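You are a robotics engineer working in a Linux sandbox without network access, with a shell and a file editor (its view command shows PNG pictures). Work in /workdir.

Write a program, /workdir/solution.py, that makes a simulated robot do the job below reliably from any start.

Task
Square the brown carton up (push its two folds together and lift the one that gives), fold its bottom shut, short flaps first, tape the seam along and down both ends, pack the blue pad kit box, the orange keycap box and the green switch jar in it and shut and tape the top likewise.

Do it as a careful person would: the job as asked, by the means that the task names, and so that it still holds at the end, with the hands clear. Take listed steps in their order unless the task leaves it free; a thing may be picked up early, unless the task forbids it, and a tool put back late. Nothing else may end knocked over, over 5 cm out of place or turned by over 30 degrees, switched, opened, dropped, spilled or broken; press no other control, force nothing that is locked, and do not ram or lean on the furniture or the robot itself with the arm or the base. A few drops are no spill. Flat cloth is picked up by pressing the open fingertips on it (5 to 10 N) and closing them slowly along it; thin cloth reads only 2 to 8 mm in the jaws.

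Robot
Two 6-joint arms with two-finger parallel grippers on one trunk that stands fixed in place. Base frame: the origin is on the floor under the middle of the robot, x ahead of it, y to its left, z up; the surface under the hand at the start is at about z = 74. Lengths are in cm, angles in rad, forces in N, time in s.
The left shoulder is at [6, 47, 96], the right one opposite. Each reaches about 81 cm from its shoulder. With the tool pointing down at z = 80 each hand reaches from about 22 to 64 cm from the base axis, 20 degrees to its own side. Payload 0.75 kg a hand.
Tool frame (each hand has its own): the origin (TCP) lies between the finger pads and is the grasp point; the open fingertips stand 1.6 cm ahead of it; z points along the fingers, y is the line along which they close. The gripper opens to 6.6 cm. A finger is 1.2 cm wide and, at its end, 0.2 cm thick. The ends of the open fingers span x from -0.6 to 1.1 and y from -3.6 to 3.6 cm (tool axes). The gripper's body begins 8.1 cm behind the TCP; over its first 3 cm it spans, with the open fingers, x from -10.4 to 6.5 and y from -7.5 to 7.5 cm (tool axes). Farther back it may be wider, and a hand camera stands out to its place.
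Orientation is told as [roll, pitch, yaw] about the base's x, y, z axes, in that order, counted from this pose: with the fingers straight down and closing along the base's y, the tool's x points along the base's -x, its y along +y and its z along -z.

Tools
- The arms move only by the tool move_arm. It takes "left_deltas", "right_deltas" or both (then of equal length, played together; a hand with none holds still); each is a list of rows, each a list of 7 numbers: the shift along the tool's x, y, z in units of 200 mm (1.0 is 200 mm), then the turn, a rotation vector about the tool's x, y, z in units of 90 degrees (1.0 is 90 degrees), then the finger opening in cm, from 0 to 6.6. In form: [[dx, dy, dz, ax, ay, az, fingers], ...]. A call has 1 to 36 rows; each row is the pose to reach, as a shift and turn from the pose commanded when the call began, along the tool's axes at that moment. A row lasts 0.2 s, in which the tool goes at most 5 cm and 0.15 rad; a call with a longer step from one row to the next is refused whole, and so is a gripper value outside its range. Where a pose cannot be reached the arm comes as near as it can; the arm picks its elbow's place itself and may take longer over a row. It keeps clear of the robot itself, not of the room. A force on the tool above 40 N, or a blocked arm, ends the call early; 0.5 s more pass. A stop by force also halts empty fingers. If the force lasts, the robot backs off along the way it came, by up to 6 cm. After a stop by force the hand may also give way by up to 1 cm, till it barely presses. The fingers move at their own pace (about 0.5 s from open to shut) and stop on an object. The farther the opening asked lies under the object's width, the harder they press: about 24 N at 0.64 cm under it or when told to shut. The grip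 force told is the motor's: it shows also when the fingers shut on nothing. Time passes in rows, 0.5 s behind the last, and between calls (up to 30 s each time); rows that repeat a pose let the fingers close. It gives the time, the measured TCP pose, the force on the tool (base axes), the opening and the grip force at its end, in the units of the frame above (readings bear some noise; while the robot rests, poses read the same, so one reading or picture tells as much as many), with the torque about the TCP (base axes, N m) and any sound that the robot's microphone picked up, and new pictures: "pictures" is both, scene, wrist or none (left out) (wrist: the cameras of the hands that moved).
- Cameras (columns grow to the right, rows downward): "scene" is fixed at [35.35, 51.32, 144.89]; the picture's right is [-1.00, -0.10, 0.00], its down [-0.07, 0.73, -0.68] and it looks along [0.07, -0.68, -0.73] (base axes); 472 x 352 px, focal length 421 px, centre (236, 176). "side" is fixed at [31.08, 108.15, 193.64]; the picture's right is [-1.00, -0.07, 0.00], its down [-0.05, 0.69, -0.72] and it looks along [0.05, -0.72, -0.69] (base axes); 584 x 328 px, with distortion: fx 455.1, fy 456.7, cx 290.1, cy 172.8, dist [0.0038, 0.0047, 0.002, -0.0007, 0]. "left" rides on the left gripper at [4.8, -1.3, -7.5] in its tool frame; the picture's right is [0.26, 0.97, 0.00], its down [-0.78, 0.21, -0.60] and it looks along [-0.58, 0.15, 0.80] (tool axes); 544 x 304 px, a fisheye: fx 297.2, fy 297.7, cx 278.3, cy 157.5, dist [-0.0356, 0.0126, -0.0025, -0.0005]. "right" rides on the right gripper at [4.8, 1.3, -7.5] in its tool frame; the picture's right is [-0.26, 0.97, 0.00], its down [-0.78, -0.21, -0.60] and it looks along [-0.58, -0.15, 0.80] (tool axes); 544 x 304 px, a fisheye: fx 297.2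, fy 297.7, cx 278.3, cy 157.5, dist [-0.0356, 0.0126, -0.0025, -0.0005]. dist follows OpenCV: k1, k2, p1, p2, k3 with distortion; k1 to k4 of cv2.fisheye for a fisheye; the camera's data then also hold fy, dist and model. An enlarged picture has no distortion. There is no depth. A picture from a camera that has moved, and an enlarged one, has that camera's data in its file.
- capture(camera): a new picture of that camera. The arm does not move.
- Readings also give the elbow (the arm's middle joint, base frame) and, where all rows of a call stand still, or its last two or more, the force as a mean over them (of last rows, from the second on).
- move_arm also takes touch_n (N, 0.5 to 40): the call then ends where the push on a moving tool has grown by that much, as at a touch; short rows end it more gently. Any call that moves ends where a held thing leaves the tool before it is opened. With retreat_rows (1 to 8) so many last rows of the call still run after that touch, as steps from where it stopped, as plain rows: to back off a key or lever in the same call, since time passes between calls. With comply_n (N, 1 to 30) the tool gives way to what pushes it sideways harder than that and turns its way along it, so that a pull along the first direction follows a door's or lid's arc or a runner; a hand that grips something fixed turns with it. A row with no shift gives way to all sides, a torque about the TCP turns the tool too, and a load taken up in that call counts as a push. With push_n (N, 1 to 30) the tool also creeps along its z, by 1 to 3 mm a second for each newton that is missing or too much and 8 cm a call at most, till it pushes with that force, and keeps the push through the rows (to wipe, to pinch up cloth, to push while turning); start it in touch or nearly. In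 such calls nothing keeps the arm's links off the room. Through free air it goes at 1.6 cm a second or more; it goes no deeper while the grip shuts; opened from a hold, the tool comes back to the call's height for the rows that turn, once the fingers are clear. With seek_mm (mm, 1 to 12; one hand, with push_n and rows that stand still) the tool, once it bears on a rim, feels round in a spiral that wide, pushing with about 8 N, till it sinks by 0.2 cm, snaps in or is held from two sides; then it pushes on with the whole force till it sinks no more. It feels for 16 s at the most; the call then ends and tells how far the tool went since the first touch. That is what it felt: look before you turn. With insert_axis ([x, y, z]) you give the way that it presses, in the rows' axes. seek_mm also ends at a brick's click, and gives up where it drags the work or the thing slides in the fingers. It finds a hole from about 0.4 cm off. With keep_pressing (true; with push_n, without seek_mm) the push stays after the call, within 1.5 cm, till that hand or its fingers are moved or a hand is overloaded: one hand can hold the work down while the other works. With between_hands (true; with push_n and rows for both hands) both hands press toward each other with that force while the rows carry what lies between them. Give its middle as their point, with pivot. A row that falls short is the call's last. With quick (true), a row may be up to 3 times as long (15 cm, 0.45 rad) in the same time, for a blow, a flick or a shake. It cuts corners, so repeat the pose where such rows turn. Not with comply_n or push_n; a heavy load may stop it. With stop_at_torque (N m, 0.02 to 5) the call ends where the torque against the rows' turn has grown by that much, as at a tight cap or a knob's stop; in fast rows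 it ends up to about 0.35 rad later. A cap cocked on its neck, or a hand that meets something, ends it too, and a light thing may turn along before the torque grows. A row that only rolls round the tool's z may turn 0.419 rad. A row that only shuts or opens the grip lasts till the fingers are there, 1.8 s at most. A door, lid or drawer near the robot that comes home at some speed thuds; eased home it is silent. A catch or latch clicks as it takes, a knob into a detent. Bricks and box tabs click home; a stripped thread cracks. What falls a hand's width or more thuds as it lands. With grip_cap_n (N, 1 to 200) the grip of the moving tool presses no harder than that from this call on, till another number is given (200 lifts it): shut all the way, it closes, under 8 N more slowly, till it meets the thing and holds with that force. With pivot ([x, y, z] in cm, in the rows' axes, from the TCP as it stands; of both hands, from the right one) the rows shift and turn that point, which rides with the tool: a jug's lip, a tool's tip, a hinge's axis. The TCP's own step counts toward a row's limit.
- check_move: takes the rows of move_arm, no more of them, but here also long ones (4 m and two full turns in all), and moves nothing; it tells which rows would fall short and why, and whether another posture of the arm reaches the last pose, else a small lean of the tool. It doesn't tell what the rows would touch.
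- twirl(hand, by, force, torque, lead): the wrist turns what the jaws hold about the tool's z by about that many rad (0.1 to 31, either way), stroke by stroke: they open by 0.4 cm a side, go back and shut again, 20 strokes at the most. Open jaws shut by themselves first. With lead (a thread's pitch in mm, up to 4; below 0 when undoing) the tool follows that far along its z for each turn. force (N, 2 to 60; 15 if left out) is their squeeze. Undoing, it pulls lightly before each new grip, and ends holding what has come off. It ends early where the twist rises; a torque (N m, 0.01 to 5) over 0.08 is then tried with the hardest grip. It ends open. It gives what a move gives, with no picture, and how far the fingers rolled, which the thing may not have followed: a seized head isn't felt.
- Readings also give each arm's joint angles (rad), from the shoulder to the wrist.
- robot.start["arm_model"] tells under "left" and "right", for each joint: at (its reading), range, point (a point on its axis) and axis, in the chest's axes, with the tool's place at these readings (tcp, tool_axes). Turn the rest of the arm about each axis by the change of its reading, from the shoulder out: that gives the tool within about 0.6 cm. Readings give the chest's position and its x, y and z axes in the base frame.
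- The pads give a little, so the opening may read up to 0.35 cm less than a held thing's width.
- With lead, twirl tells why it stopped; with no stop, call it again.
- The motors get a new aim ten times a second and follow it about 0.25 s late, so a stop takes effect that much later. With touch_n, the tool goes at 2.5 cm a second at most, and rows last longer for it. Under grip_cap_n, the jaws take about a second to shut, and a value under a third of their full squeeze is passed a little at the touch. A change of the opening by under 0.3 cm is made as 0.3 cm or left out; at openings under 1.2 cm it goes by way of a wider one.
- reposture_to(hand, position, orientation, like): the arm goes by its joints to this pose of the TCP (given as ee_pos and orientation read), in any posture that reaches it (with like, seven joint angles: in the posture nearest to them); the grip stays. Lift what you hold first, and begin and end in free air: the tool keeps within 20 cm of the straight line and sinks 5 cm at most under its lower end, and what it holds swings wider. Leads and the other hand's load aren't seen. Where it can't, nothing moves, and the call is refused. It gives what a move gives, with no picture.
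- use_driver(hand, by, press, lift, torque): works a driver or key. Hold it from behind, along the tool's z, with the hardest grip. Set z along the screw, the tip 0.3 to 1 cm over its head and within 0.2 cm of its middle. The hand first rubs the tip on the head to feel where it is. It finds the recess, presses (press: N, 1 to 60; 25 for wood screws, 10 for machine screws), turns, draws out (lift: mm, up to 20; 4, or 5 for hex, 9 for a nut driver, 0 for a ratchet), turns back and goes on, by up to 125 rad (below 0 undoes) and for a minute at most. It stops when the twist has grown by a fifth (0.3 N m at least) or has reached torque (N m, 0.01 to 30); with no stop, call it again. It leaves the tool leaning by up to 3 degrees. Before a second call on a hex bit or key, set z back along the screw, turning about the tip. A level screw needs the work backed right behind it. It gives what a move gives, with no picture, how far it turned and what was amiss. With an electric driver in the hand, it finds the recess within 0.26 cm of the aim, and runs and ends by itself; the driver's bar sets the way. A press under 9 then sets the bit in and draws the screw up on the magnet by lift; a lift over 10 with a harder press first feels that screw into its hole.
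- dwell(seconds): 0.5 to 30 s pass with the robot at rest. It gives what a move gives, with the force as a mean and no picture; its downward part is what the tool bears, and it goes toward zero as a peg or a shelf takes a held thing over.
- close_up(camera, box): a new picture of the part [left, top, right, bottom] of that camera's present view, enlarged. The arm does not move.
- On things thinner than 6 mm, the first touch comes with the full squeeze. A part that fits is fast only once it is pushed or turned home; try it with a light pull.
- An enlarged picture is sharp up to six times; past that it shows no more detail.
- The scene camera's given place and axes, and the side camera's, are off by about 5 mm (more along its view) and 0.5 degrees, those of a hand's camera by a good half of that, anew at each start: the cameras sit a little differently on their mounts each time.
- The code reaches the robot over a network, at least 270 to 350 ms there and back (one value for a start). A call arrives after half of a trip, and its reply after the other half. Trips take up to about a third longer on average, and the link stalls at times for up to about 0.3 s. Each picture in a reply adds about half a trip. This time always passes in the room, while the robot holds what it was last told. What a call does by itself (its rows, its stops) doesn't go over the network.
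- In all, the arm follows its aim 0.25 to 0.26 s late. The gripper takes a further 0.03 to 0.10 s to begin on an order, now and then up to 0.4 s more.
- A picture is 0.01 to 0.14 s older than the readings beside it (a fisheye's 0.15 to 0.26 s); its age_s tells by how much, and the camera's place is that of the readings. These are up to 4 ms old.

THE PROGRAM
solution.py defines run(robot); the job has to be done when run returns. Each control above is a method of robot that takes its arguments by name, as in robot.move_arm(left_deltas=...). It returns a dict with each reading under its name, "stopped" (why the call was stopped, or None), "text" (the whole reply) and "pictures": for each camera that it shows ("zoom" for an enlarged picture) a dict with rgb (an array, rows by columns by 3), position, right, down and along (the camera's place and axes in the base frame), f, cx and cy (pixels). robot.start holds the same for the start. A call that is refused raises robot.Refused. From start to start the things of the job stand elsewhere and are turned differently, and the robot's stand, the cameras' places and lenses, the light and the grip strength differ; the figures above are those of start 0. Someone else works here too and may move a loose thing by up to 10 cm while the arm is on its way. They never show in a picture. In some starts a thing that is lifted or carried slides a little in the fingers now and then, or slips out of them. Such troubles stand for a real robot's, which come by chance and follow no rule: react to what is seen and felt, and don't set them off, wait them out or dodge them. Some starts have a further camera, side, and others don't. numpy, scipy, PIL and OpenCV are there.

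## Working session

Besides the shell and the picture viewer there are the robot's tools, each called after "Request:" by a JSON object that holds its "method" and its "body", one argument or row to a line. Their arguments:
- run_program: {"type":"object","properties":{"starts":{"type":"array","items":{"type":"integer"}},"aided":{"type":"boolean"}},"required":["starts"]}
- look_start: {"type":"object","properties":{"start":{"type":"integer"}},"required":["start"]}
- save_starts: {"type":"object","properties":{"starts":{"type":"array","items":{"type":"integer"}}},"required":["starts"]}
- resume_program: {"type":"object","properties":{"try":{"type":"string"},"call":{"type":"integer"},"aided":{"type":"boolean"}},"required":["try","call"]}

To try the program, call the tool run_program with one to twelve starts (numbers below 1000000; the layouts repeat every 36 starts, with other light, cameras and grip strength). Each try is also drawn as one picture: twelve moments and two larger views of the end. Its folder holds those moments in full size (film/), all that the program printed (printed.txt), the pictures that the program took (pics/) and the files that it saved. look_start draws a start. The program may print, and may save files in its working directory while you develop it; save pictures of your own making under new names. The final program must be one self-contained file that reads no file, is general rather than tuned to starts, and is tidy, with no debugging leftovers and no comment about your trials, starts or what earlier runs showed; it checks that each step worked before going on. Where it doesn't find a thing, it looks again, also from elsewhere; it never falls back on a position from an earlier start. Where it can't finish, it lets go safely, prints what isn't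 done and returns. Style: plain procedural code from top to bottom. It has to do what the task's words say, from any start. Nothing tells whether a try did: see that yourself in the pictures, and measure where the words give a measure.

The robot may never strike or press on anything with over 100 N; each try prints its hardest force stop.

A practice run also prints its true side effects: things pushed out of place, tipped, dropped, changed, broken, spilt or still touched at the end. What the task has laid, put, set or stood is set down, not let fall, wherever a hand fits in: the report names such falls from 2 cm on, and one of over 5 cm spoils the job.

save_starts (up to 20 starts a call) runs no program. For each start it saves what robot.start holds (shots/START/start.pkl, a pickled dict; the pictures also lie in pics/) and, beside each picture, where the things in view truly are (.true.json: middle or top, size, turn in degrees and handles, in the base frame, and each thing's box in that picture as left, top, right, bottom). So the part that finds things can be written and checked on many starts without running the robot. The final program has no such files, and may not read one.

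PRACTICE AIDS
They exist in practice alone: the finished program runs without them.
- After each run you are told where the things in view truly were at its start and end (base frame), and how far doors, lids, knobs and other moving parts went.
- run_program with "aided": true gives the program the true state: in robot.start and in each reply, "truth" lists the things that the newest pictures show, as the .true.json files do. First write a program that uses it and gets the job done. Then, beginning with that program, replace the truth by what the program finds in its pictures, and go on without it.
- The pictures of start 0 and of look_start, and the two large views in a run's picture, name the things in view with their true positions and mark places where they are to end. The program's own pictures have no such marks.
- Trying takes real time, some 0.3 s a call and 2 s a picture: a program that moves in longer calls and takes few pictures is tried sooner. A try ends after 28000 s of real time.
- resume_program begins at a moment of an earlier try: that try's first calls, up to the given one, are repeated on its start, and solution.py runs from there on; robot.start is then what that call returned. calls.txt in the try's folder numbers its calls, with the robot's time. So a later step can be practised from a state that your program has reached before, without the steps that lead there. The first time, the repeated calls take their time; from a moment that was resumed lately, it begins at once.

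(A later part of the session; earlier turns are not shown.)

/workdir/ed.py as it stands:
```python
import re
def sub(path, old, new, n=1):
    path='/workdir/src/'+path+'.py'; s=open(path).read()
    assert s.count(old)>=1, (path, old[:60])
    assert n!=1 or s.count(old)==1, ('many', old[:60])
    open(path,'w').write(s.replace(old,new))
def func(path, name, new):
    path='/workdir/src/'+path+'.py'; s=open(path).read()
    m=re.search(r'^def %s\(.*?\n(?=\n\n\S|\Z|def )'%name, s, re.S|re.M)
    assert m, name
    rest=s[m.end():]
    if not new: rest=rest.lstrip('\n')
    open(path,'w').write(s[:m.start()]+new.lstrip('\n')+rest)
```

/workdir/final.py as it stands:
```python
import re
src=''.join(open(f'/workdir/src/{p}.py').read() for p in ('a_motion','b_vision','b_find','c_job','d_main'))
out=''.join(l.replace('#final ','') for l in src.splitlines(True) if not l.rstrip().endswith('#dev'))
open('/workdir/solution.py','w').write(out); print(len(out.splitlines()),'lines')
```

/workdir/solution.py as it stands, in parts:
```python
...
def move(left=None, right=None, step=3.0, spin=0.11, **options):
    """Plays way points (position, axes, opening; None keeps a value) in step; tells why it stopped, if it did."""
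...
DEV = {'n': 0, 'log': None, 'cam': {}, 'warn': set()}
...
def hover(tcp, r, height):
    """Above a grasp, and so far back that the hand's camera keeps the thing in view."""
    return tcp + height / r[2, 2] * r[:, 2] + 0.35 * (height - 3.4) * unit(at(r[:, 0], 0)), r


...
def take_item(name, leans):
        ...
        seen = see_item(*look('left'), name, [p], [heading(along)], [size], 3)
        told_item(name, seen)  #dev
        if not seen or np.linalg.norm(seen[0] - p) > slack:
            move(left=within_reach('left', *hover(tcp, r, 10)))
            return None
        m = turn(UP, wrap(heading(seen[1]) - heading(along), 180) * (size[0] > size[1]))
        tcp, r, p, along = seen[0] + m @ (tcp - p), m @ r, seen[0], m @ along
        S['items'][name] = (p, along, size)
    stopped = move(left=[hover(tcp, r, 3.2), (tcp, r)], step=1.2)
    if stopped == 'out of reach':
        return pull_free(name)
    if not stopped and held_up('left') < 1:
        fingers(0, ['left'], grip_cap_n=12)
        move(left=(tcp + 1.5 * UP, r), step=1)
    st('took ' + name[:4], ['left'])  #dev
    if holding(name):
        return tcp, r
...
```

View /tmp/sheet.png

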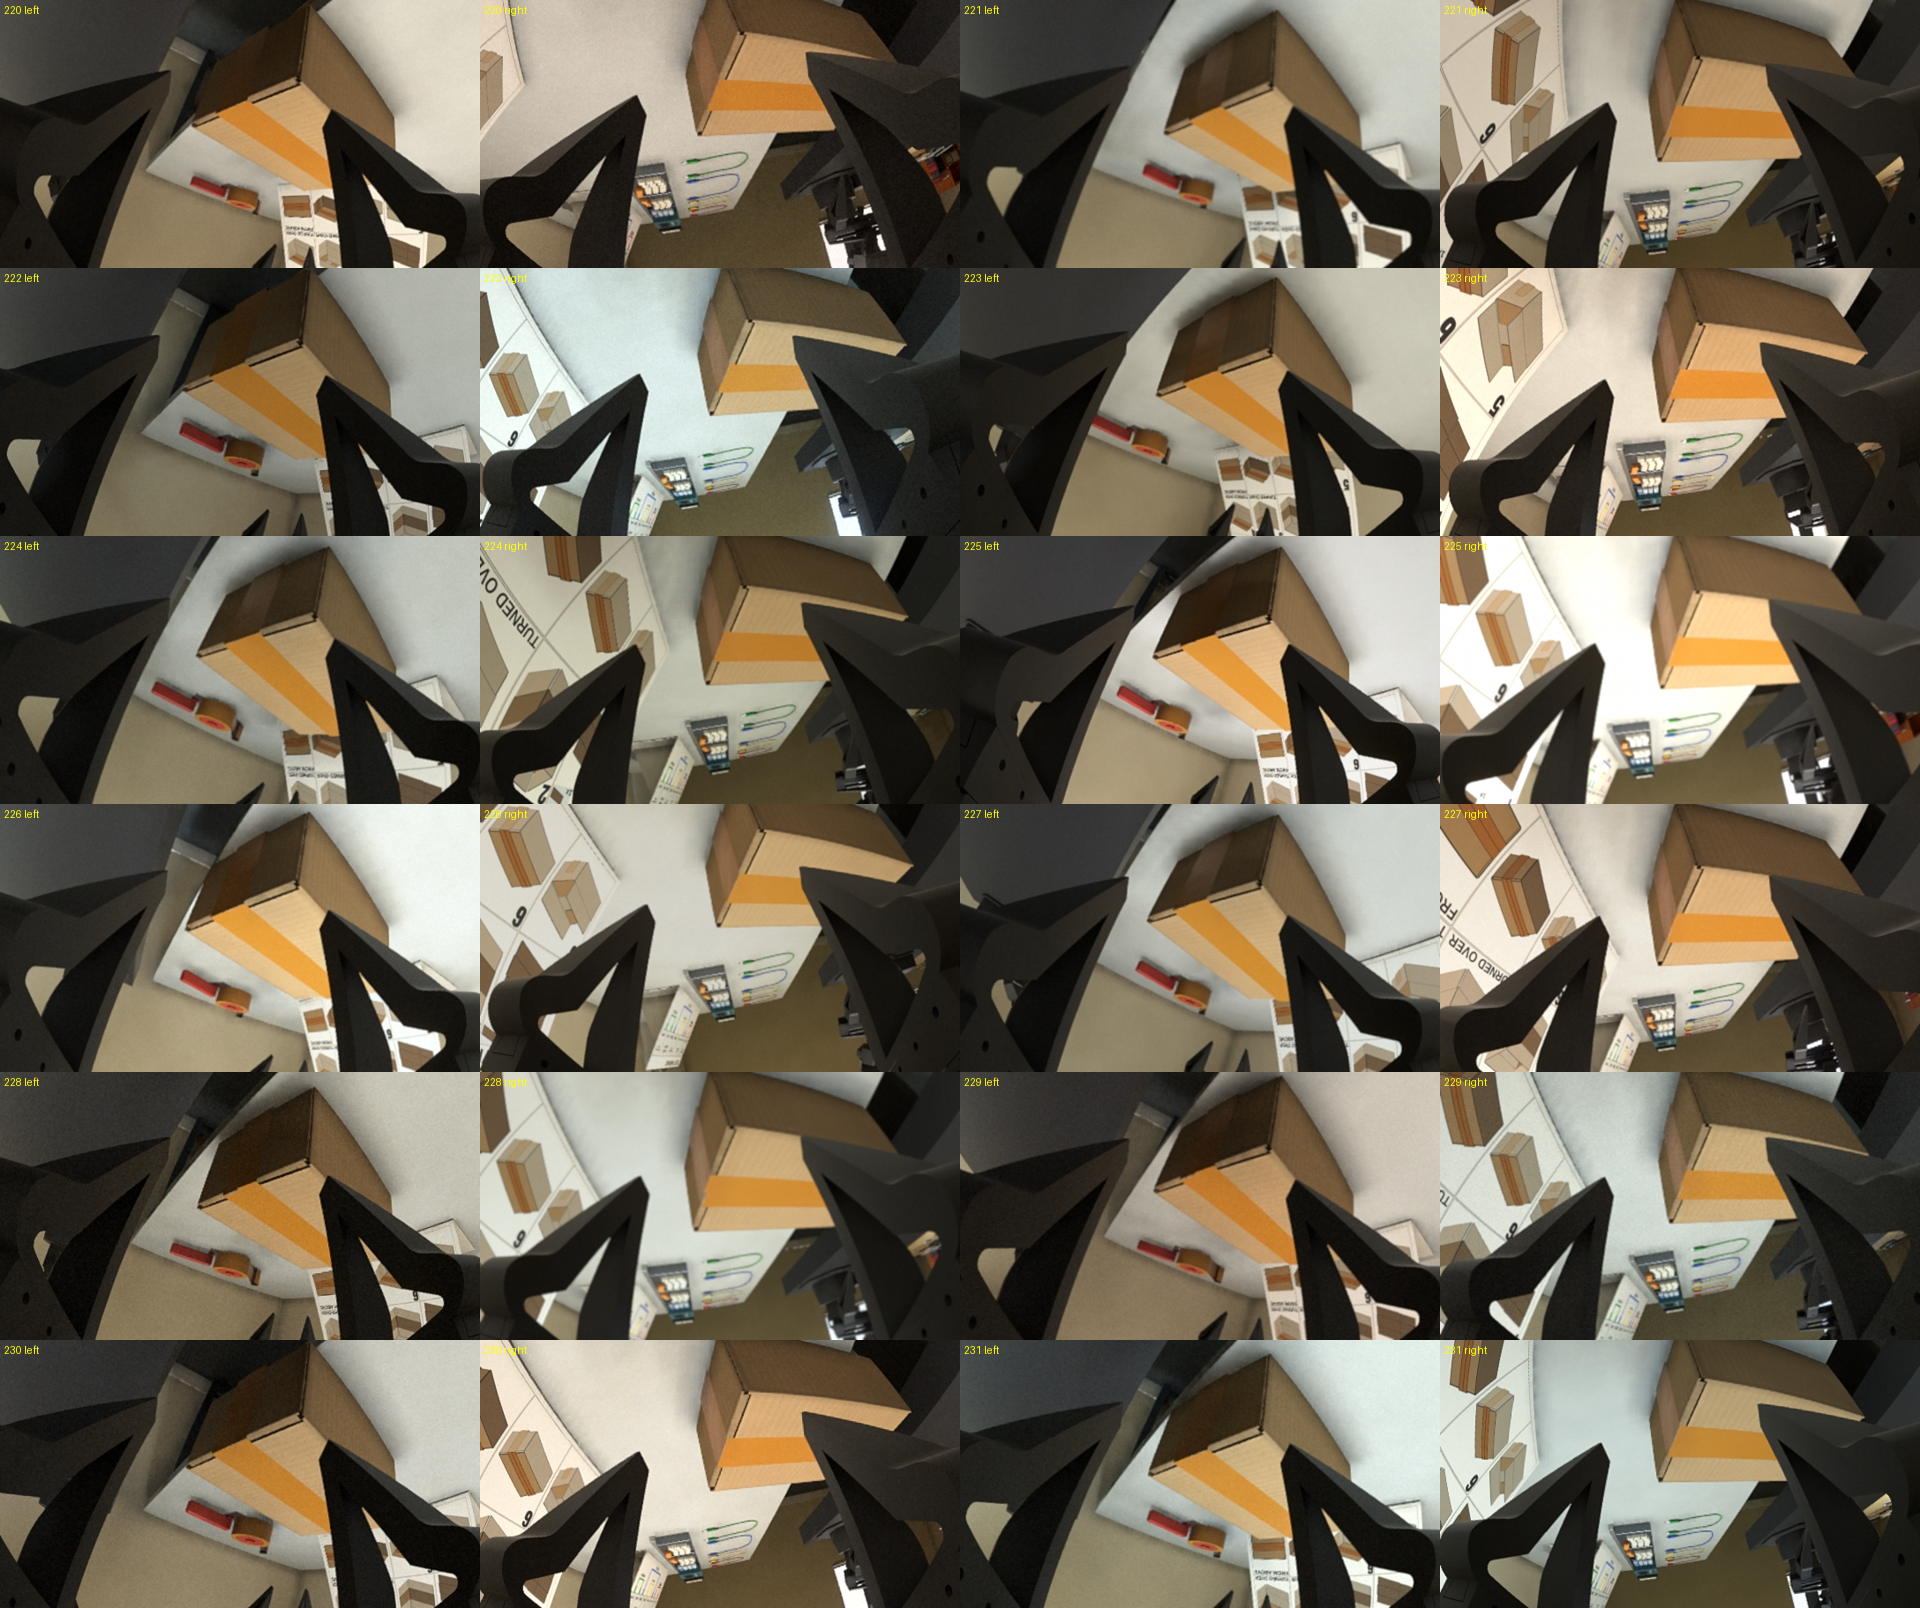

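```bash
cd /workdir; export OMP_NUM_THREADS=1 OPENBLAS_NUM_THREADS=1; rm -rf /tmp/src_bak15; cp -r src /tmp/src_bak15; PYTHONPATH=. python3 - <<'E'
from ed import *
sub('c_job',"stopped = move(left=[hover(tcp, r, 3.2), (tcp, r)], step=1.2)","stopped = move(left=[hover(tcp, r, 3.2), (tcp, r)], step=0.7)")
E
python3 final.py; python3 - <<'E'
import ast,re,builtins
src=open('solution.py').read(); t=ast.parse(src)
top=set()
for n in t.body:
    if isinstance(n,(ast.FunctionDef,ast.ClassDef)): top.add(n.name)
    elif isinstance(n,ast.Assign):
        for x in ast.walk(n):
            if isinstance(x,ast.Name) and isinstance(x.ctx,ast.Store): top.add(x.id)
    elif isinstance(n,(ast.Import,ast.ImportFrom)):
        for a in n.names: top.add(a.asname or a.name)
loads=[x.id for x in ast.walk(t) if isinstance(x,ast.Name) and isinstance(x.ctx,ast.Load)]
print('unused top',sorted(n for n in top if n not in loads))
stores={x.id for x in ast.walk(t) if isinstance(x,ast.Name) and isinstance(x.ctx,ast.Store)}|{a.arg for x in ast.walk(t) if isinstance(x,ast.arguments) for a in x.args+x.kwonlyargs+[y for y in (x.vararg,x.kwarg) if y]}|{x.name for x in ast.walk(t) if isinstance(x,(ast.FunctionDef,ast.ExceptHandler))}
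print('undefined',sorted(set(loads)-top-stores-set(dir(builtins))))
for f in ast.walk(t):
    if isinstance(f,ast.FunctionDef):
        st={x.id for x in ast.walk(f) if isinstance(x,ast.Name) and isinstance(x.ctx,ast.Store)}|{a.arg for a in f.args.args}
        ld={x.id for x in ast.walk(f) if isinstance(x,ast.Name) and isinstance(x.ctx,ast.Load)}
        u=st-ld-{'_'}
        if u: print('unused local',f.name,u)
print([l for l in src.splitlines() if re.search(r'#(?! -----)',l)])
print(re.findall(r'truth|open\(|DEV|print\(|import \w+',src))
print('max line',max(map(len,src.splitlines())))
E
```

```text
1983 lines
unused top ['run']
undefined []
[]
['import cv2', 'import numpy', 'import least_squares', 'import ConvexHull', 'import Rotation', 'open(', 'open(', 'print(']
max line 175
```

```bash
cd /workdir; cat src/b_vision.py src/b_find.py
```

```text
# ---------------------------------------------------------------- pictures

BLUR = 0.5
FINGER = np.array([(x, y, z) for z, xs, ys in ((1.8, (-0.4, 1.2), (-0.25, 0.5)), (-5.4, (-2.9, 3.4), (0.3, 3.6))) for x in xs for y in ys])


def ramp(x, zero, one):
    return np.clip((x - zero) / (one - zero), 0, 1)


def project(view, points):
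    local = (points - view['place']) @ view['axes']
    return view['centre'] + view['f'] * local[..., :2] / np.maximum(local[..., 2:], 0.5)


def on_plane(view, pixels, z):
    rays = np.concatenate([(pixels - view['centre']) / view['f'], np.ones_like(pixels[..., :1])], -1) @ view['axes'].T
    return view['place'] + rays * (z - view['place'][2]) / np.minimum(rays[..., 2:], -0.02)


def sample(image, pixels):
    if not pixels.size:
        return np.zeros(pixels.shape[:-1] + image.shape[2:])
    flat = np.clip(pixels, -9, 9999).reshape(-1, 2).astype(np.float32)
    rows = np.resize(flat, (len(flat) // 1000 + 1, 1000, 2))
    values = cv2.remap(image, rows, None, cv2.INTER_LINEAR).reshape(-1, *image.shape[2:])
    return values[:len(flat)].reshape(*pixels.shape[:-1], *image.shape[2:])


def cover(view, parts, scale=1.0):
    """The mask of these convex parts in the view."""
    mask = np.zeros(np.round(np.array(view['seen'].shape) * scale).astype(int), np.uint8)
    for part in parts:
        cv2.fillConvexPoly(mask, cv2.convexHull(np.round(16 * (scale * (project(view, part) + 0.5) - 0.5)).astype(np.int32)), 1, shift=4)
    return mask


def grain(view, parts):
    """The size of a pixel on these parts."""
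    return np.linalg.norm(np.vstack(parts).mean(0) - view['place']) / view['f']


def blobs(shows):
    mask = cv2.morphologyEx((shows > 0.5).astype(np.uint8), cv2.MORPH_CLOSE, np.ones((5, 5)))
    return cv2.findContours(mask, cv2.RETR_EXTERNAL, cv2.CHAIN_APPROX_SIMPLE)[0]


def solid(shows):
    """A colour's map with the print inside its patches filled in."""
    shows = shows.astype(np.float32)
    for blob in blobs(shows):
        cv2.fillConvexPoly(shows, cv2.convexHull(blob), 1)
    return shows


def make_view(name, reply):
    """A picture without distortion, its camera, and for each colour a map of where it shows."""
    picture = reply['pictures'][name]
    rgb, f, centre = picture['rgb'].astype(np.float32), picture['f'], vec(picture['cx'], picture['cy']) - 0.5
    seen = np.ones(rgb.shape[:2], np.float32)
    view = dict(name=name, place=vec(*picture['position']), axes=np.column_stack([picture[k] for k in ('right', 'down', 'along')]), f=f)
    if picture.get('model') == 'fisheye':
        lens = np.array([[f, 0, centre[0]], [0, picture['fy'], centre[1]], [0, 0, 1]])
        centre = vec(360, 200)
        maps = cv2.fisheye.initUndistortRectifyMap(lens, vec(*picture['dist']), np.eye(3), np.array([[f, 0, 360], [0, f, 200], [0, 0, 1.0]]), (720, 400), cv2.CV_32FC1)
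        rgb, seen = cv2.remap(rgb, *maps, cv2.INTER_CUBIC, borderMode=cv2.BORDER_REPLICATE).clip(0, 255), cv2.remap(seen, *maps, cv2.INTER_NEAREST)
    view.update(centre=centre, seen=seen, pivot=view['place'], tool=view['axes'], error=S['error'][name], doubt=S['doubt'][name])
    if name in HANDS:
        p, r = reading(reply, name)
        view.update(pivot=p, tool=r)
        seen[cover(view, [p + ((FINGER + (0, reply[name + '_opening'] / 2, 0)) * (1, side, 1)) @ r.T for side in (-1, 1)]) > 0] = 0
    logs = np.log(cv2.GaussianBlur(rgb, (0, 0), 0.8) + 4)
    light, a, b = logs.mean(2), logs[..., 0] - logs[..., 1], logs[..., 1] - logs[..., 2]
    grey = (seen > 0) & (light > 4.7) & (np.hypot(a, b - 0.05) < 0.18) & (rgb.max(2) < 252)
    if grey.sum() > S['white'].get(name, (0,))[0]:
        S['white'][name] = (grey.sum(), np.median(a[grey]), np.median(b[grey]), np.median(light[grey]))
    _, a0, b0, light0 = S['white'].get(name, (0, 0, 0.05, 5.3))
    a, b, light = a - a0, b - b0, light - light0
    dark = cv2.morphologyEx(((light < -1.05) & (abs(cv2.blur(a, (3, 3))) < 0.13)).astype(np.uint8), cv2.MORPH_OPEN, np.ones((3, 3)))
    red, amber = ramp(a - b, 0.2, 0.4) * ramp(a, 0.3, 0.45), ramp(a, 0.26, 0.34) * ramp(b - a, 0.1, 0.2) * ramp(b, 0.45, 0.6)
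    view.update(rgb=cv2.GaussianBlur(rgb, (0, 0), 0.6), light=light, a=a, b=b, clear=seen * (1 - dark), red=red, gun=np.maximum(red, amber),
                tape=np.maximum(ramp(light, -0.8, -1.2), ramp(a, 0.36, 0.48)), any=np.ones_like(a),
                brown=ramp(a, 0.09, 0.18) * ramp(b, 0.1, 0.22) * ramp(a, 0.52, 0.42) * (1 - dark),
                orange=solid(seen * ramp(a, 0.22, 0.32) * ramp(1.2 * a - b, -0.04, 0.03) * ramp(b - 0.45 * a, 0, 0.06)),
                blue=solid(seen * ramp(a, -0.12, -0.26) * ramp(b, 0.02, -0.08)), green=ramp(a, -0.15, -0.3) * ramp(b, 0.1, 0.25))
    return view


def look(*cameras):
    return [make_view(name, S['reply'] | {'pictures': S['robot'].capture(camera=name)['pictures']}) for name in cameras]


def corrected(view, error):
    """The view with its camera turned about the hand, or itself, and shifted."""
    m = view['tool'] @ Rot.from_rotvec(np.radians(error[:3])).as_matrix() @ view['tool'].T
    return view | dict(axes=m @ view['axes'], place=view['pivot'] + m @ (view['place'] - view['pivot']) + error[3:])


# ---------------------------------------------------------------- fitting a model's edges to pictures

def block(origin, *sides):
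    return origin + np.array([(i, j, k) for i in (0, 1) for j in (0, 1) for k in (0, 1)]) @ np.array(sides)


def drum(centre, axis, radius):
    ring = axes(axis, vec(0.6, 0.5, 0.62)) @ np.array([way(a) for a in range(0, 360, 18)]).T
    return np.vstack([centre + radius * ring.T + side * axis / 2 for side in (-1, 1)])


def hidden(view, points, parts, owner=-1):
    """Which points lie behind a part other than their own."""
    rays, behind = points - view['place'], False
    for k, part in enumerate(parts):
        planes = ConvexHull(part).equations
        slope, room = rays @ planes[:, :3].T, -planes[:, :3] @ view['place'] - planes[:, 3]
        reach = room / np.where(abs(slope) < 1e-9, 1e-9, slope)
        enter, leave = np.where(slope < 0, reach, 0).max(-1), np.where(slope >= 0, reach, 9).min(-1)
        behind |= (owner != k) & (enter < leave) & (enter < 1 - 0.1 / np.linalg.norm(rays, axis=-1))
    return behind


def contours(view, parts, spacing=5):
    """Points on the parts' visible contours: as blends of two corners, with their outward normal, and whether they are on the whole's outline."""
    corners, starts = np.vstack(parts), np.cumsum([0] + [len(part) for part in parts])
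    pixels, sides = project(view, corners), []
    for k in range(len(parts)):
        hull = starts[k] + cv2.convexHull(pixels[starts[k]:starts[k + 1]].astype(np.float32), returnPoints=False).ravel()
        sides += [(i, j, k) for i, j in zip(hull, np.roll(hull, -1))]
    sides = np.array(sides)
    spans = pixels[sides[:, 1]] - pixels[sides[:, 0]]
    counts = np.minimum(np.linalg.norm(spans, axis=1) / spacing + 0.6, 60).astype(int)
    side = np.repeat(np.arange(len(sides)), counts)
    t = ((np.arange(len(side)) - (np.cumsum(counts) - counts)[side] + 0.5) / counts[side])[:, None]
    ends, owner, normal = sides[side, :2], sides[side, 2], spans[side, ::-1] * (1, -1) / np.linalg.norm(spans[side], axis=1, keepdims=True)
    spots = corners[ends[:, 0]] * (1 - t) + corners[ends[:, 1]] * t
    points = project(view, spots)
    keep = (sample(view['clear'], points) > 0.9) & ~hidden(view, spots, parts, owner)
    mask = cover(view, parts)
    outer = sample(mask, points + 2.5 * normal) + sample(mask, points + 5 * normal) == 0
    return dict(ends=ends[keep], t=t[keep], owner=owner[keep], normal=normal[keep], outer=outer[keep], pixels=points[keep])


def match_edges(view, points, colours, reach):
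    """For each contour point the best edge along its normal: how far off it is and how sure."""
    steps = np.arange(-reach - 3, reach + 4)
    lines = points['pixels'][:, None] + steps[:, None] * points['normal'][:, None]
    rgb, clear, own = sample(view['rgb'], lines), sample(view['clear'], lines), np.zeros(lines.shape[:2])
    for colour in set(colours):
        mine = np.array(colours)[points['owner']] == colour
        own[mine] = sample(view[colour], lines[mine])
    change = np.linalg.norm(rgb[:, 4:-2] - rgb[:, 2:-4], axis=2)
    sharp = ramp(change / (rgb.mean((1, 2))[:, None] + 30), 0.04, 0.3)
    peak = (change >= np.roll(change, 1, 1)) & (change >= np.roll(change, -1, 1))
    fitting = np.where((points['outer'] & (np.array(colours)[points['owner']] != 'any'))[:, None], ramp(own[:, :-6] - own[:, 6:], 0.1, 0.7), 0.6 * own[:, :-6] * own[:, 6:])
    sure = sharp * peak * fitting * clear[:, :-6] * clear[:, 6:]
    sure[:, [0, -1]] = 0
    n, best = np.arange(len(sure)), np.argmax(sure * np.exp(-0.7 * (steps[3:-3] / reach) ** 2), axis=1).clip(1, 2 * reach - 1)
    before, top, after = (change[n, best + k] for k in (-1, 0, 1))
    return steps[3:-3][best] + BLUR + ((after - before) / (4 * top - 2 * before - 2 * after + 1e-6)).clip(-0.5, 0.5), sure[n, best]


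def best_shift(view, parts, colour, reach):
    """The shift in the picture, by up to reach cm, at which the parts best cover a patch of this colour; and how well they do."""
    inside = cover(view, parts, 0.25).astype(np.float32)
    rim = cv2.dilate(inside, np.ones((7, 7))) - inside
    x, y, w, h = cv2.boundingRect((inside + rim).astype(np.uint8))
    if not w:
        return np.zeros(2), 0.0
    shows = cv2.resize((2 * view[colour] - 1) * view['clear'], inside.shape[::-1], interpolation=cv2.INTER_AREA)
    n = int(reach / grain(view, parts) / 4)
    scores = cv2.matchTemplate(np.pad(shows, n)[y:y + h + 2 * n, x:x + w + 2 * n], (inside - 0.7 * rim)[y:y + h, x:x + w], cv2.TM_CCORR)
    spot = np.unravel_index(scores.argmax(), scores.shape)
    return 4.0 * (vec(*spot[::-1]) - n), scores.max() * (4 * grain(view, parts)) ** 2


def solve(views, model, state, prior, spread, targets):
    """Least squares over the model's values and each camera's error, so that the contour points come onto their targets."""
    free, n = np.flatnonzero(spread > 0), len(state) - 6 * len(views)

    def residuals(x):
        state[free] = x
        corners, out = np.vstack(model(state[:n])), [(x - prior[free]) / spread[free]]
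        for k, (view, (points, goal, weight)) in enumerate(zip(views, targets)):
            moved = corners[points['ends'][:, 0]] * (1 - points['t']) + corners[points['ends'][:, 1]] * points['t']
            miss = np.sum((project(corrected(view, state[n + 6 * k:n + 6 * k + 6]), moved) - goal) * points['normal'], 1)
            out.append(miss * weight)
        return np.concatenate(out)

    state[free] = least_squares(residuals, state[free], x_scale=spread[free], max_nfev=3).x


def fit(views, model, colours, guess, spread, search=0, errors=None, capture=2.0):
    """Moves the model until its contours lie on the pictures' edges. Gives its values, the share of its outline that was found, and the cameras' errors."""
    n = len(guess)
    prior = np.concatenate([guess] + [view['error'] for view in views])
    spread = np.concatenate([spread] + [view['doubt'] for view in views])
    state = prior.copy() if errors is None else np.concatenate([guess, np.ravel(errors)])
    widest = min(capture / min(grain(view, model(guess)) for view in views), 48)
    for reach in [0] * bool(search) + [r for r in (48, 34, 22, 14, 9, 6) if r < 1.2 * widest] + [4, 3]:
        parts, targets, found, total = model(state[:n]), [], 0, 1e-6
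        for view, error in zip(views, state[n:].reshape(-1, 6)):
            view = corrected(view, error)
            points = contours(view, parts)
            if reach:
                off, sure = match_edges(view, points, colours, reach)
                goal, weight = points['pixels'] + off[:, None] * points['normal'], np.sqrt(sure / (1 + (2.5 * off / reach) ** 2)) / (0.6 * reach)
                hits = (sure > 0.2) * (abs(off) < max(1.6, 0.15 / grain(view, parts)))
                found, total = found + np.sum(hits * points['outer']), total + np.sum(points['outer'])
            else:
                shift, score = best_shift(view, parts, colours[0], search)
                goal, weight = points['pixels'] + shift, points['outer'] * (score > 0) / 20
            targets.append((points, goal, weight))
        solve(views, model, state, prior, spread, targets)
    return state[:n], found / total, state[n:].reshape(-1, 6)


# ---------------------------------------------------------------- the carton

def carton_parts(c, u, w, angle, flaps):
    """Walls and flaps of the carton about its middle; the flaps at its +w end, short ones first, have these angles, those at the other end the last one."""
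    n = np.cross(w, u)
    slant = WIDTH * (cos(angle) * u + sin(angle) * n)
    a = c - (LENGTH * u + slant) / 2
    sides = [(a + slant, -slant), (a + LENGTH * u, slant), (a + LENGTH * u + slant, -LENGTH * u), (a, LENGTH * u)]
    walls, upper, lower = [], [], []
    for k, (start, side) in enumerate(sides):
        out, half = unit(np.cross(side, w)), WALL / 2 - BOARD * (k < 2)
        walls.append(block(start - half * w, side, 2 * half * w, BOARD * out))
        start, side = start + 0.3 * unit(side), side - 0.6 * unit(side)
        for parts, end, bend in ((upper, w, flaps[k]), (lower, -w, flaps[4])):
            parts.append(block(start + half * end, side, (FLAP - 0.1 * (k < 2)) * (cos(bend) * end - sin(bend) * out), BOARD * (cos(bend) * out + sin(bend) * end)))
    return walls + upper + lower


def lying(x):
    """The tube on its front wall: that wall's middle, its direction, and the angle at the left fold."""
    u = way(x[2])
    return carton_parts(at(x, TABLE + BOARD) + WIDTH / 2 * (cos(x[3]) * u + sin(x[3]) * UP), u, np.cross(u, UP), x[3], np.zeros(5))


def standing(x):
    """The carton on end: middle, seam direction, shear, angles of the near, far, left and right flap, and of those below."""
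    rise = FLAP if x[8] < 45 else BOARD
    return carton_parts(at(x, TABLE + rise + WALL / 2), way(x[2]), UP, x[3], x[4:])


# ---------------------------------------------------------------- finding things

BROWN = ['brown'] * 12


def calibrated(view):
    return corrected(view, view['error'])


def edginess(view, parts, colours):
    """How much of the parts' contours lies on edges of the picture."""
    off, sure = match_edges(view, contours(view, parts), colours, 4)
    return 10 * grain(view, parts) * np.sum(sure * np.exp(-(off / 2.5) ** 2) - 0.12)


def agreement(views, parts, colours):
    """How well the parts explain the pictures: by the area of their colour that they cover and by their edges."""
    return sum(np.sum(((2 * v[colours[0]] - 1) * v['clear'])[cover(v, parts) > 0]) * grain(v, parts) ** 2 + edginess(v, parts, colours) for v in views)


def best_fit(views, model, colours, fits):
    return max(fits, key=lambda found: agreement(list(map(corrected, views, found[2])), model(found[0]), colours))


def best_place(views, parts, colour, reach):
< truncated lines 274-344 >
... 2, 2, 2, 0), 0, errors, 2 * (changed or share < 0.6))
        if not changed:
            break
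    return x, share, errors


def shows_inside(views, c, f, name):
    """Whether a thing's colour shows in the open carton, more vividly than shaded card does."""
    l = np.cross(UP, f)
    floor, mouth = (block(at(c, TABLE + z) - LENGTH / 2 * f - WIDTH / 2 * l, LENGTH * f, WIDTH * l, height * UP) for z, height in ((1, 6), (WALL, 0.5)))
    areas = [np.sum((v[name.split()[0]] > 0.6) * (abs(cv2.blur(v['a'], (3, 3)) - 0.08) > 0.34) * cover(v, [floor]) * cover(v, [mouth]) * v['clear'])
             * grain(v, [floor]) ** 2 for v in views]
    log('     inside', name[:4], np.array(areas))  #dev
    return max(areas) > 3


def onto_carton(view, carton):
    """A close view of the shut carton, corrected by the carton's edges."""
    view = view | dict(doubt=vec(6, 6, 6, 1.2, 1.2, 1.2))
    starts = [view['error'] / 2 + vec(x, y, 0, 0, 0, 0) for x in (-5, 0, 5) for y in range(-12, 13, 4)]
    fits = [fit([view], lambda x: carton, BROWN, np.zeros(1), np.zeros(1), 0, start) for start in starts]
    return corrected(view, best_fit([view], lambda x: carton, BROWN, fits)[2][0])


def tape_marks(views, x):
    """How clearly tape shows, in the best view, at stations down the far end, along the seam and down the near end."""
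    parts, f, l = standing(x), way(x[2]), way(x[2] + 90)
    top, end, wall = at(x, np.vstack(parts)[:, 2].max()), (LENGTH / 2 + BOARD + 0.1) * f, way(x[2] + x[3])
    down = np.arange(1.3, 4.4, 1)[:, None] * UP
    across = vec(-4.6, -4, -3.4, -1.6, -1.2, -0.8, 0.8, 1.2, 1.6, 3.4, 4, 4.6)[:, None]
    marks = []
    for stations, side in ((top + end - down, wall), (top + np.linspace(10.2, -10.2, 25)[:, None] * f, l), (top - end - down, wall)):
        grid, best = stations[:, None] + across * side, np.zeros(len(stations))
        for view in views:
            pixels = project(view, grid)
            seen = np.all((sample(view['seen'], pixels) > 0.9) & ~hidden(view, grid, parts), 1)
            tints = sample(cv2.blur(np.dstack([view[k] for k in ('light', 'a', 'b')]), (5, 5)), pixels).reshape(-1, 4, 3, 3).mean(2)
            for level in np.moveaxis(tints @ vec((1, 2, 0), (0, 1, 1)).T, -1, 0):
                best = np.maximum(best, seen * np.minimum(level[:, 1] - level[:, 0], level[:, 2] - level[:, 3]))
        marks.append(best)
    return marks


def patches(view, colour, z, smallest, largest):
    """The places, at this height, of the patches of a colour whose area lies between these bounds."""
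    view = calibrated(view)
    outlines = [on_plane(view, blob[:, 0].astype(float), z)[:, :2].astype(np.float32) for blob in blobs(view[colour] * view['seen'])]
    spots = [vec(*cv2.minAreaRect(c)[0]) for c in outlines if smallest < cv2.contourArea(c) < largest]
    return [p for p in spots if 15 < p[0] < 75 and abs(p[1]) < 75]


def filled(views, parts, colour):
    """How much of the parts is in sight, in square cm, and the share of it that has their colour."""
    weights = [cover(v, parts) * v['clear'] * grain(v, parts) ** 2 for v in views]
    area = sum(w.sum() for w in weights)
    return area, sum((w * v[colour]).sum() for w, v in zip(weights, views)) / (area + 1e-6)


def item_model(size):
    length, width, height = size
    if length == width:
        return lambda x: [drum(at(x, TABLE + height - LID / 2), LID * UP, width / 2)]
    return lambda x: [block(at(x, TABLE) - (length * way(x[2]) + width * way(x[2] + 90)) / 2, length * way(x[2]), width * way(x[2] + 90), height * UP)]


def see_item(view, name, spots, yaws, sizes, search):
    """The best fit of a thing near one of these spots: its place, direction and size as it lies; None if there is no good one."""
    colour, fits = name.split()[0], []
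    for size in sizes:
        model, boxy = item_model(size), size[0] > size[1]
        for p in spots:
            guesses = [np.r_[p[:2], yaw] for yaw in (yaws if boxy else [0])]
            x, share, errors = locate([view], model, [colour], guesses, vec(20, 20, 20 * boxy), search)
            seen = [corrected(view, errors[0])]
            area, full = filled(seen, model(x), colour)
            log('     item', name[:4], size, x, round(share, 2), round(area), round(full, 2), round(agreement(seen, model(x), [colour]))) if DEV.get('v') else None  #dev
            if share > 0.5 and full > 0.55 and area > 0.3 * size[0] * size[1]:
                fits.append((share * area * full, at(x, TABLE), way(x[2]), size))
    return max(fits, key=lambda f: f[0])[1:] if fits else None


def spot_item(view, name):
    length, width, height = ITEMS[name]
    spots = [p for p in patches(view, name.split()[0], TABLE + height * 0.8, 0.3 * length * width, 3 * length * width) if p[1] > -25]
    sizes = [(length, width, height)] + [(length, height, width)] * (length > width)
    return see_item(view, name, spots, range(0, 180, 15), sizes, 2)


def lying_gun(x, side=0):
    """The tape gun as it lies on its plate (side 0), on edge (90, -90), or with the plate on top (180), which hides most of the roll."""
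    r = turn(UP, x[2]) @ turn(way(90), {90: -6, -90: -20}.get(side, 0)) @ turn(way(0), side)
    parts = held_gun(r @ GUN_ROLLER, r)
    for k in (2, 4) if side == 180 else ():
        parts[k] += np.maximum(2.5 - parts[k] @ r[:, 1:2], 0) * r[:, 1]
    shift = at(x, TABLE - np.vstack(parts)[:, 2].min())
    return [part + shift for part in parts]


def see_gun(view, guesses, search, side=0, close=False):
    """The best fit of the gun that lies on this side, from close by of its handle alone: its merit, place, direction and side; None if it is poor."""
    def model(x):
        return [lying_gun(x, side)[k] for k in ([5] if close else [5, 2, 4])]

    x, share, errors = locate([view], model, ['red'] if close else ['gun'] * 3, guesses, vec(20, 20, 20), search, 2)
    if side == 180 and not close:
        x, share, errors = locate([view], lambda x: model(x)[:1], ['red'], [x + (0, 0, yaw) for yaw in (-10, 0, 10)], vec(20, 20, 20), 4)
    view, parts = corrected(view, errors[0]), lying_gun(x, side)
    (area, full), roll = filled([view], parts[5:], 'red'), np.prod(filled([view], parts[2:3], 'gun'))
    shown = cover(view, model(x) + parts[1:2] * (side != 180)) > cover(view, parts[3:4]) * (side == 180)
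    merit = np.sum((2 * view['gun'] - 1) * view['clear'] * shown) * grain(view, parts) ** 2 + edginess(view, parts, ['any'] * 5 + ['red'])
    log('     gun', side, x, round(share, 2), round(area), round(full, 2), round(roll), round(merit)) if DEV.get('v') else None  #dev
    return (merit, at(x, TABLE), way(x[2]), side) if share > 0.4 and full > 0.58 and area > 12 and (close or roll > 7) else None


def red_patches(view):
    return [at(p, TABLE) for p in patches(view, 'red', TABLE + 4, 9, 130) if p[1] < 0]


def spot_gun(view):
    """The gun's place, its direction and the side that it lies on."""
    guesses, fits = [np.r_[p[:2], yaw] for p in red_patches(view) for yaw in range(-180, 180, 10)], []
    for side in (0, 180, 90, -90):
        if guesses and all(found[0] < 195 for found in fits):
            fits += filter(None, [see_gun(view, guesses, 9, side)])
    return max(fits, key=lambda found: found[0])[1:] if fits else None


def bare_table(views):
    """A map, two cells to the cm, of where some view shows nothing but the table's top for a cm around."""
    cells = np.stack(np.meshgrid(np.arange(200) / 2, np.arange(300) / 2 - 75, TABLE, indexing='ij'), -1)[:, :, 0]
    bare = np.zeros((200, 300), np.uint8)
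    for view in map(calibrated, views):
        rough = cv2.morphologyEx(view['light'], cv2.MORPH_GRADIENT, np.ones((3, 3)))
        plain = view['seen'] * (np.hypot(view['a'], view['b']) < 0.11) * (view['light'] > -0.65) * (rough < 0.12)
        bare |= cv2.erode((sample(cv2.erode(plain.astype(np.float32), np.ones((2, 2))), project(view, cells)) > 0.9).astype(np.uint8), np.ones((3, 3)))
    return cv2.morphologyEx(bare, cv2.MORPH_OPEN, np.ones((3, 3)))


def table_edge(bare):
    return np.percentile(np.argmax(np.r_[bare[24:80, 50:230], np.ones((1, 180))], 0), 15) / 2 + 11.3


def held_gun(roller, r):
    """The roller, the run of tape up to the roll, the roll and the side plate."""
    def slab(corners, z0, z1):
        return roller + np.array([vec(x, y, z) - GUN_ROLLER for x, y in corners for z in (z0, z1)]) @ r.T

    return [drum(roller, 4.9 * r[:, 2], 1.1), slab([(13.1, -5.5), (13.2, -5.5), (8.3, 3.5), (8.4, 3.5)], -2.4, 2.4),
            drum(roller + r @ (GUN_ROLL - GUN_ROLLER), 4.8 * r[:, 2], 5.45),
            slab([(-3.8, -3.1), (-3.8, 2.5), (6.7, 2.5), (14.4, -4.7), (14, -5.6)], -2.85, -2.55),
            drum(roller + r @ (GUN_ROLL - GUN_ROLLER), 4.95 * r[:, 2], 3.9), slab([(x, y) for x in (-15.3, -2.6) for y in (-2.75, -0.7)], -1.65, 1.65)]


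def hand_error(view, carton, l):
    """How the hand is truly turned and shifted, by its close view along the carton's half open flaps; not at all where the view does not tell."""
    view, edges = view | dict(doubt=vec(4, 4, 4, 1.2, 1.2, 0.8), clear=view['seen']), ['any'] * 12
    starts = [np.r_[view['error'][:3] + vec(x, y, 0), shift * l] for x in (-4, 0, 4) for y in (-5, 0, 5) for shift in (-1.5, 0, 1.5)]
    fits = [fit([view], lambda x: carton, edges, np.zeros(1), np.zeros(1), 0, start, 1.6) for start in starts]
    _, share, errors = max(fits, key=lambda found: (1 + found[1]) * edginess(corrected(view, found[2][0]), carton, edges))
    log('     hand share', round(share, 2))  #dev
    return errors[0] * (share > 0.5)


def onto_seam(view, c, f, top):
    """The view from just above the shut carton, corrected by the carton's edges and by its seam, bare or taped."""
    l, middle = np.cross(UP, f), at(c, top)
    box = [block(middle - LENGTH / 2 * f - 7.85 * l, LENGTH * f, 15.7 * l, -WALL * UP)]
    view = corrected(view, fit([view | dict(doubt=vec(2.5, 2.5, 2.5, 0.3, 0.3, 0.2))], lambda x: box, BROWN, np.zeros(1), np.zeros(1))[2][0])
    near, far, a = np.meshgrid(np.arange(-2.5, 2.5, 0.05), np.arange(-2.5, 2.5, 0.1), np.arange(-10, 10, 0.4))
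    line = middle + a[..., None] * f + (near + (far - near) * (a + 10) / 20)[..., None] * l
    groove = ramp(cv2.morphologyEx(view['light'], cv2.MORPH_BLACKHAT, np.ones((13, 13))), 0.04, 0.6) * view['seen']
    score = sample(groove, project(view, line)) - 0.004 * (near ** 2 + far ** 2)
    for side in (-l, l):
        inner, outer = (project(view, line + k * side) for k in (2.25, 2.55))
        score += 0.5 * ramp(sample(view['b'], inner) - sample(view['b'], outer), 0.04, 0.3) * sample(view['clear'], inner) * sample(view['clear'], outer)
    best = np.unravel_index(score.sum(2).argmax(), score.shape[:2])
    m = turn(UP, -np.degrees((far[best][0] - near[best][0]) / 20))
    return view | dict(place=middle + m @ (view['place'] - middle - (near[best][0] + far[best][0]) / 2 * l), axes=m @ view['axes'],
                       error=np.zeros(6), doubt=np.zeros(6), clear=view['seen'])


def swung(roller, r, f, x):
    """The held gun's roller and axes after a shift and after turns about the grip, sideways and along the seam."""
    l, grip = np.cross(UP, f), roller + r @ (GUN_GRIP - GUN_ROLLER)
    m = turn(f, x[3]) @ turn(l, x[4])
    return grip + m @ (roller - grip) + x[0] * f + x[1] * l + x[2] * UP, m @ r


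def edge_maps(view):
    """For each of eight directions, how sharply the picture changes along it."""
    gx, gy = (cv2.Sobel(np.log(view['rgb'] + 30), cv2.CV_32F, k, 1 - k) for k in (1, 0))
    return np.array([ramp(np.linalg.norm(gx * cos(a) + gy * sin(a), axis=2), 0.15, 1) - 0.2 for a in np.arange(8) * 22.5]) * view['clear']


def slide(maps, layers, pixels, reach):
    """The sum of these layers of the maps at these pixels, for every second shift by up to reach pixels."""
    down, right = np.mgrid[-reach:reach + 1:2, -reach:reach + 1:2][..., None] + pixels.T[::-1, None, None].astype(int)
    return maps[layers, down.clip(0, maps.shape[1] - 1), right.clip(0, maps.shape[2] - 1)].sum(2)


def onto_side(view, carton):
    """The view of the carton's left side, corrected by the carton's edges; and the share of them that was found."""
    view = view | dict(doubt=vec(4, 4, 4, 1.3, 0.7, 0.7), clear=view['seen'])
    edges, wall, flap = ['any'] * 12, carton[2], carton[6]
    hinge = flap[1] + np.linspace(0.1, 0.9, 20)[:, None] * (flap[5] - flap[1])

    def merit(found):
        v = corrected(view, found[2][0])
        above, below = (project(v, hinge + 0.9 * unit(side)) for side in (flap[3] - flap[1], wall[1] - wall[3]))
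        shade = ramp(sample(v['light'], above) - sample(v['light'], below), 0, 0.3) * sample(v['brown'], above) * sample(v['seen'], below)
        return (1 + found[1]) * edginess(v, carton, edges) + 60 * shade.mean()

    def settled(start):
        return fit([view], lambda x: carton, edges, np.zeros(1), np.zeros(1), 0, start, 1.6)

    best = max((settled(view['error'] + vec(x, y, 0, 0, 0, 0)) for x in (-4, 0, 4) for y in range(-8, 9, 2)), key=merit)
    _, share, errors = max([best] + [settled(best[2][0] + np.r_[0, 0, 0, 1.5 * way(a)]) for a in range(0, 360, 60)], key=merit)
    return corrected(view, errors[0]) | dict(error=np.zeros(6), doubt=np.zeros(6)), share


def see_from_side(view, roller, r, f):
    """Where the held gun is, by a view of its side; it may have swung in the fingers."""
    def model(x):
        return held_gun(*swung(roller, r, f, x))

    colours, edges, red, starts = ['any'] * 4 + ['red'] * 2, edge_maps(view), (view['red'] - 0.3) * view['clear'], []
    for x in [vec(0, 0, 0, swing, lean) for swing in range(-16, 17, 4) for lean in np.arange(-10, 10.1, 2.5)]:
        parts = model(x)
        points, spots = contours(view, parts), 4 * np.argwhere(cover(view, parts[4:], 0.25) > cover(view, parts[3:4], 0.25))[:, ::-1] + 1
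        scores = slide(edges, np.round(heading(points['normal'].T) / 22.5).astype(int) % 8, points['pixels'], 40) + 0.3 * slide(red[None], 0, spots, 40)
        shift = 2 * vec(*np.unravel_index(scores.argmax(), scores.shape)[::-1]) - 40
        x[:3] = np.array([f, np.cross(UP, f), UP]) @ view['axes'][:, :2] @ shift * grain(view, parts)
        starts.append((scores.max(), x))
    fits = [fit([view], model, colours, x, vec(0.7, 1.2, 0.7, 4, 3), 0, None, 0.8) for _, x in sorted(starts, key=lambda start: -start[0])[:4]]
    x, share, _ = max(fits, key=lambda found: edginess(view, model(found[0]), colours))
    return swung(roller, r, f, x), share


def see_from_front(view, roller, r, f, swings):
    """Where the held gun is, by a view along the seam; it may have swung sideways in the fingers by these angles."""
    def model(x):
        return held_gun(*swung(roller, r, f, x))[:4]

    colours = ['tape'] * 4
    x = max((vec(0, 0, h, swing, 0) for swing in swings for h in (-0.5, 0, 0.5)), key=lambda x: agreement([view], model(x), colours))
    return swung(roller, r, f, fit([view], model, colours, x, vec(0.4, 1, 0.6, 3, 1.5), 0, None, 0.9)[0])
```

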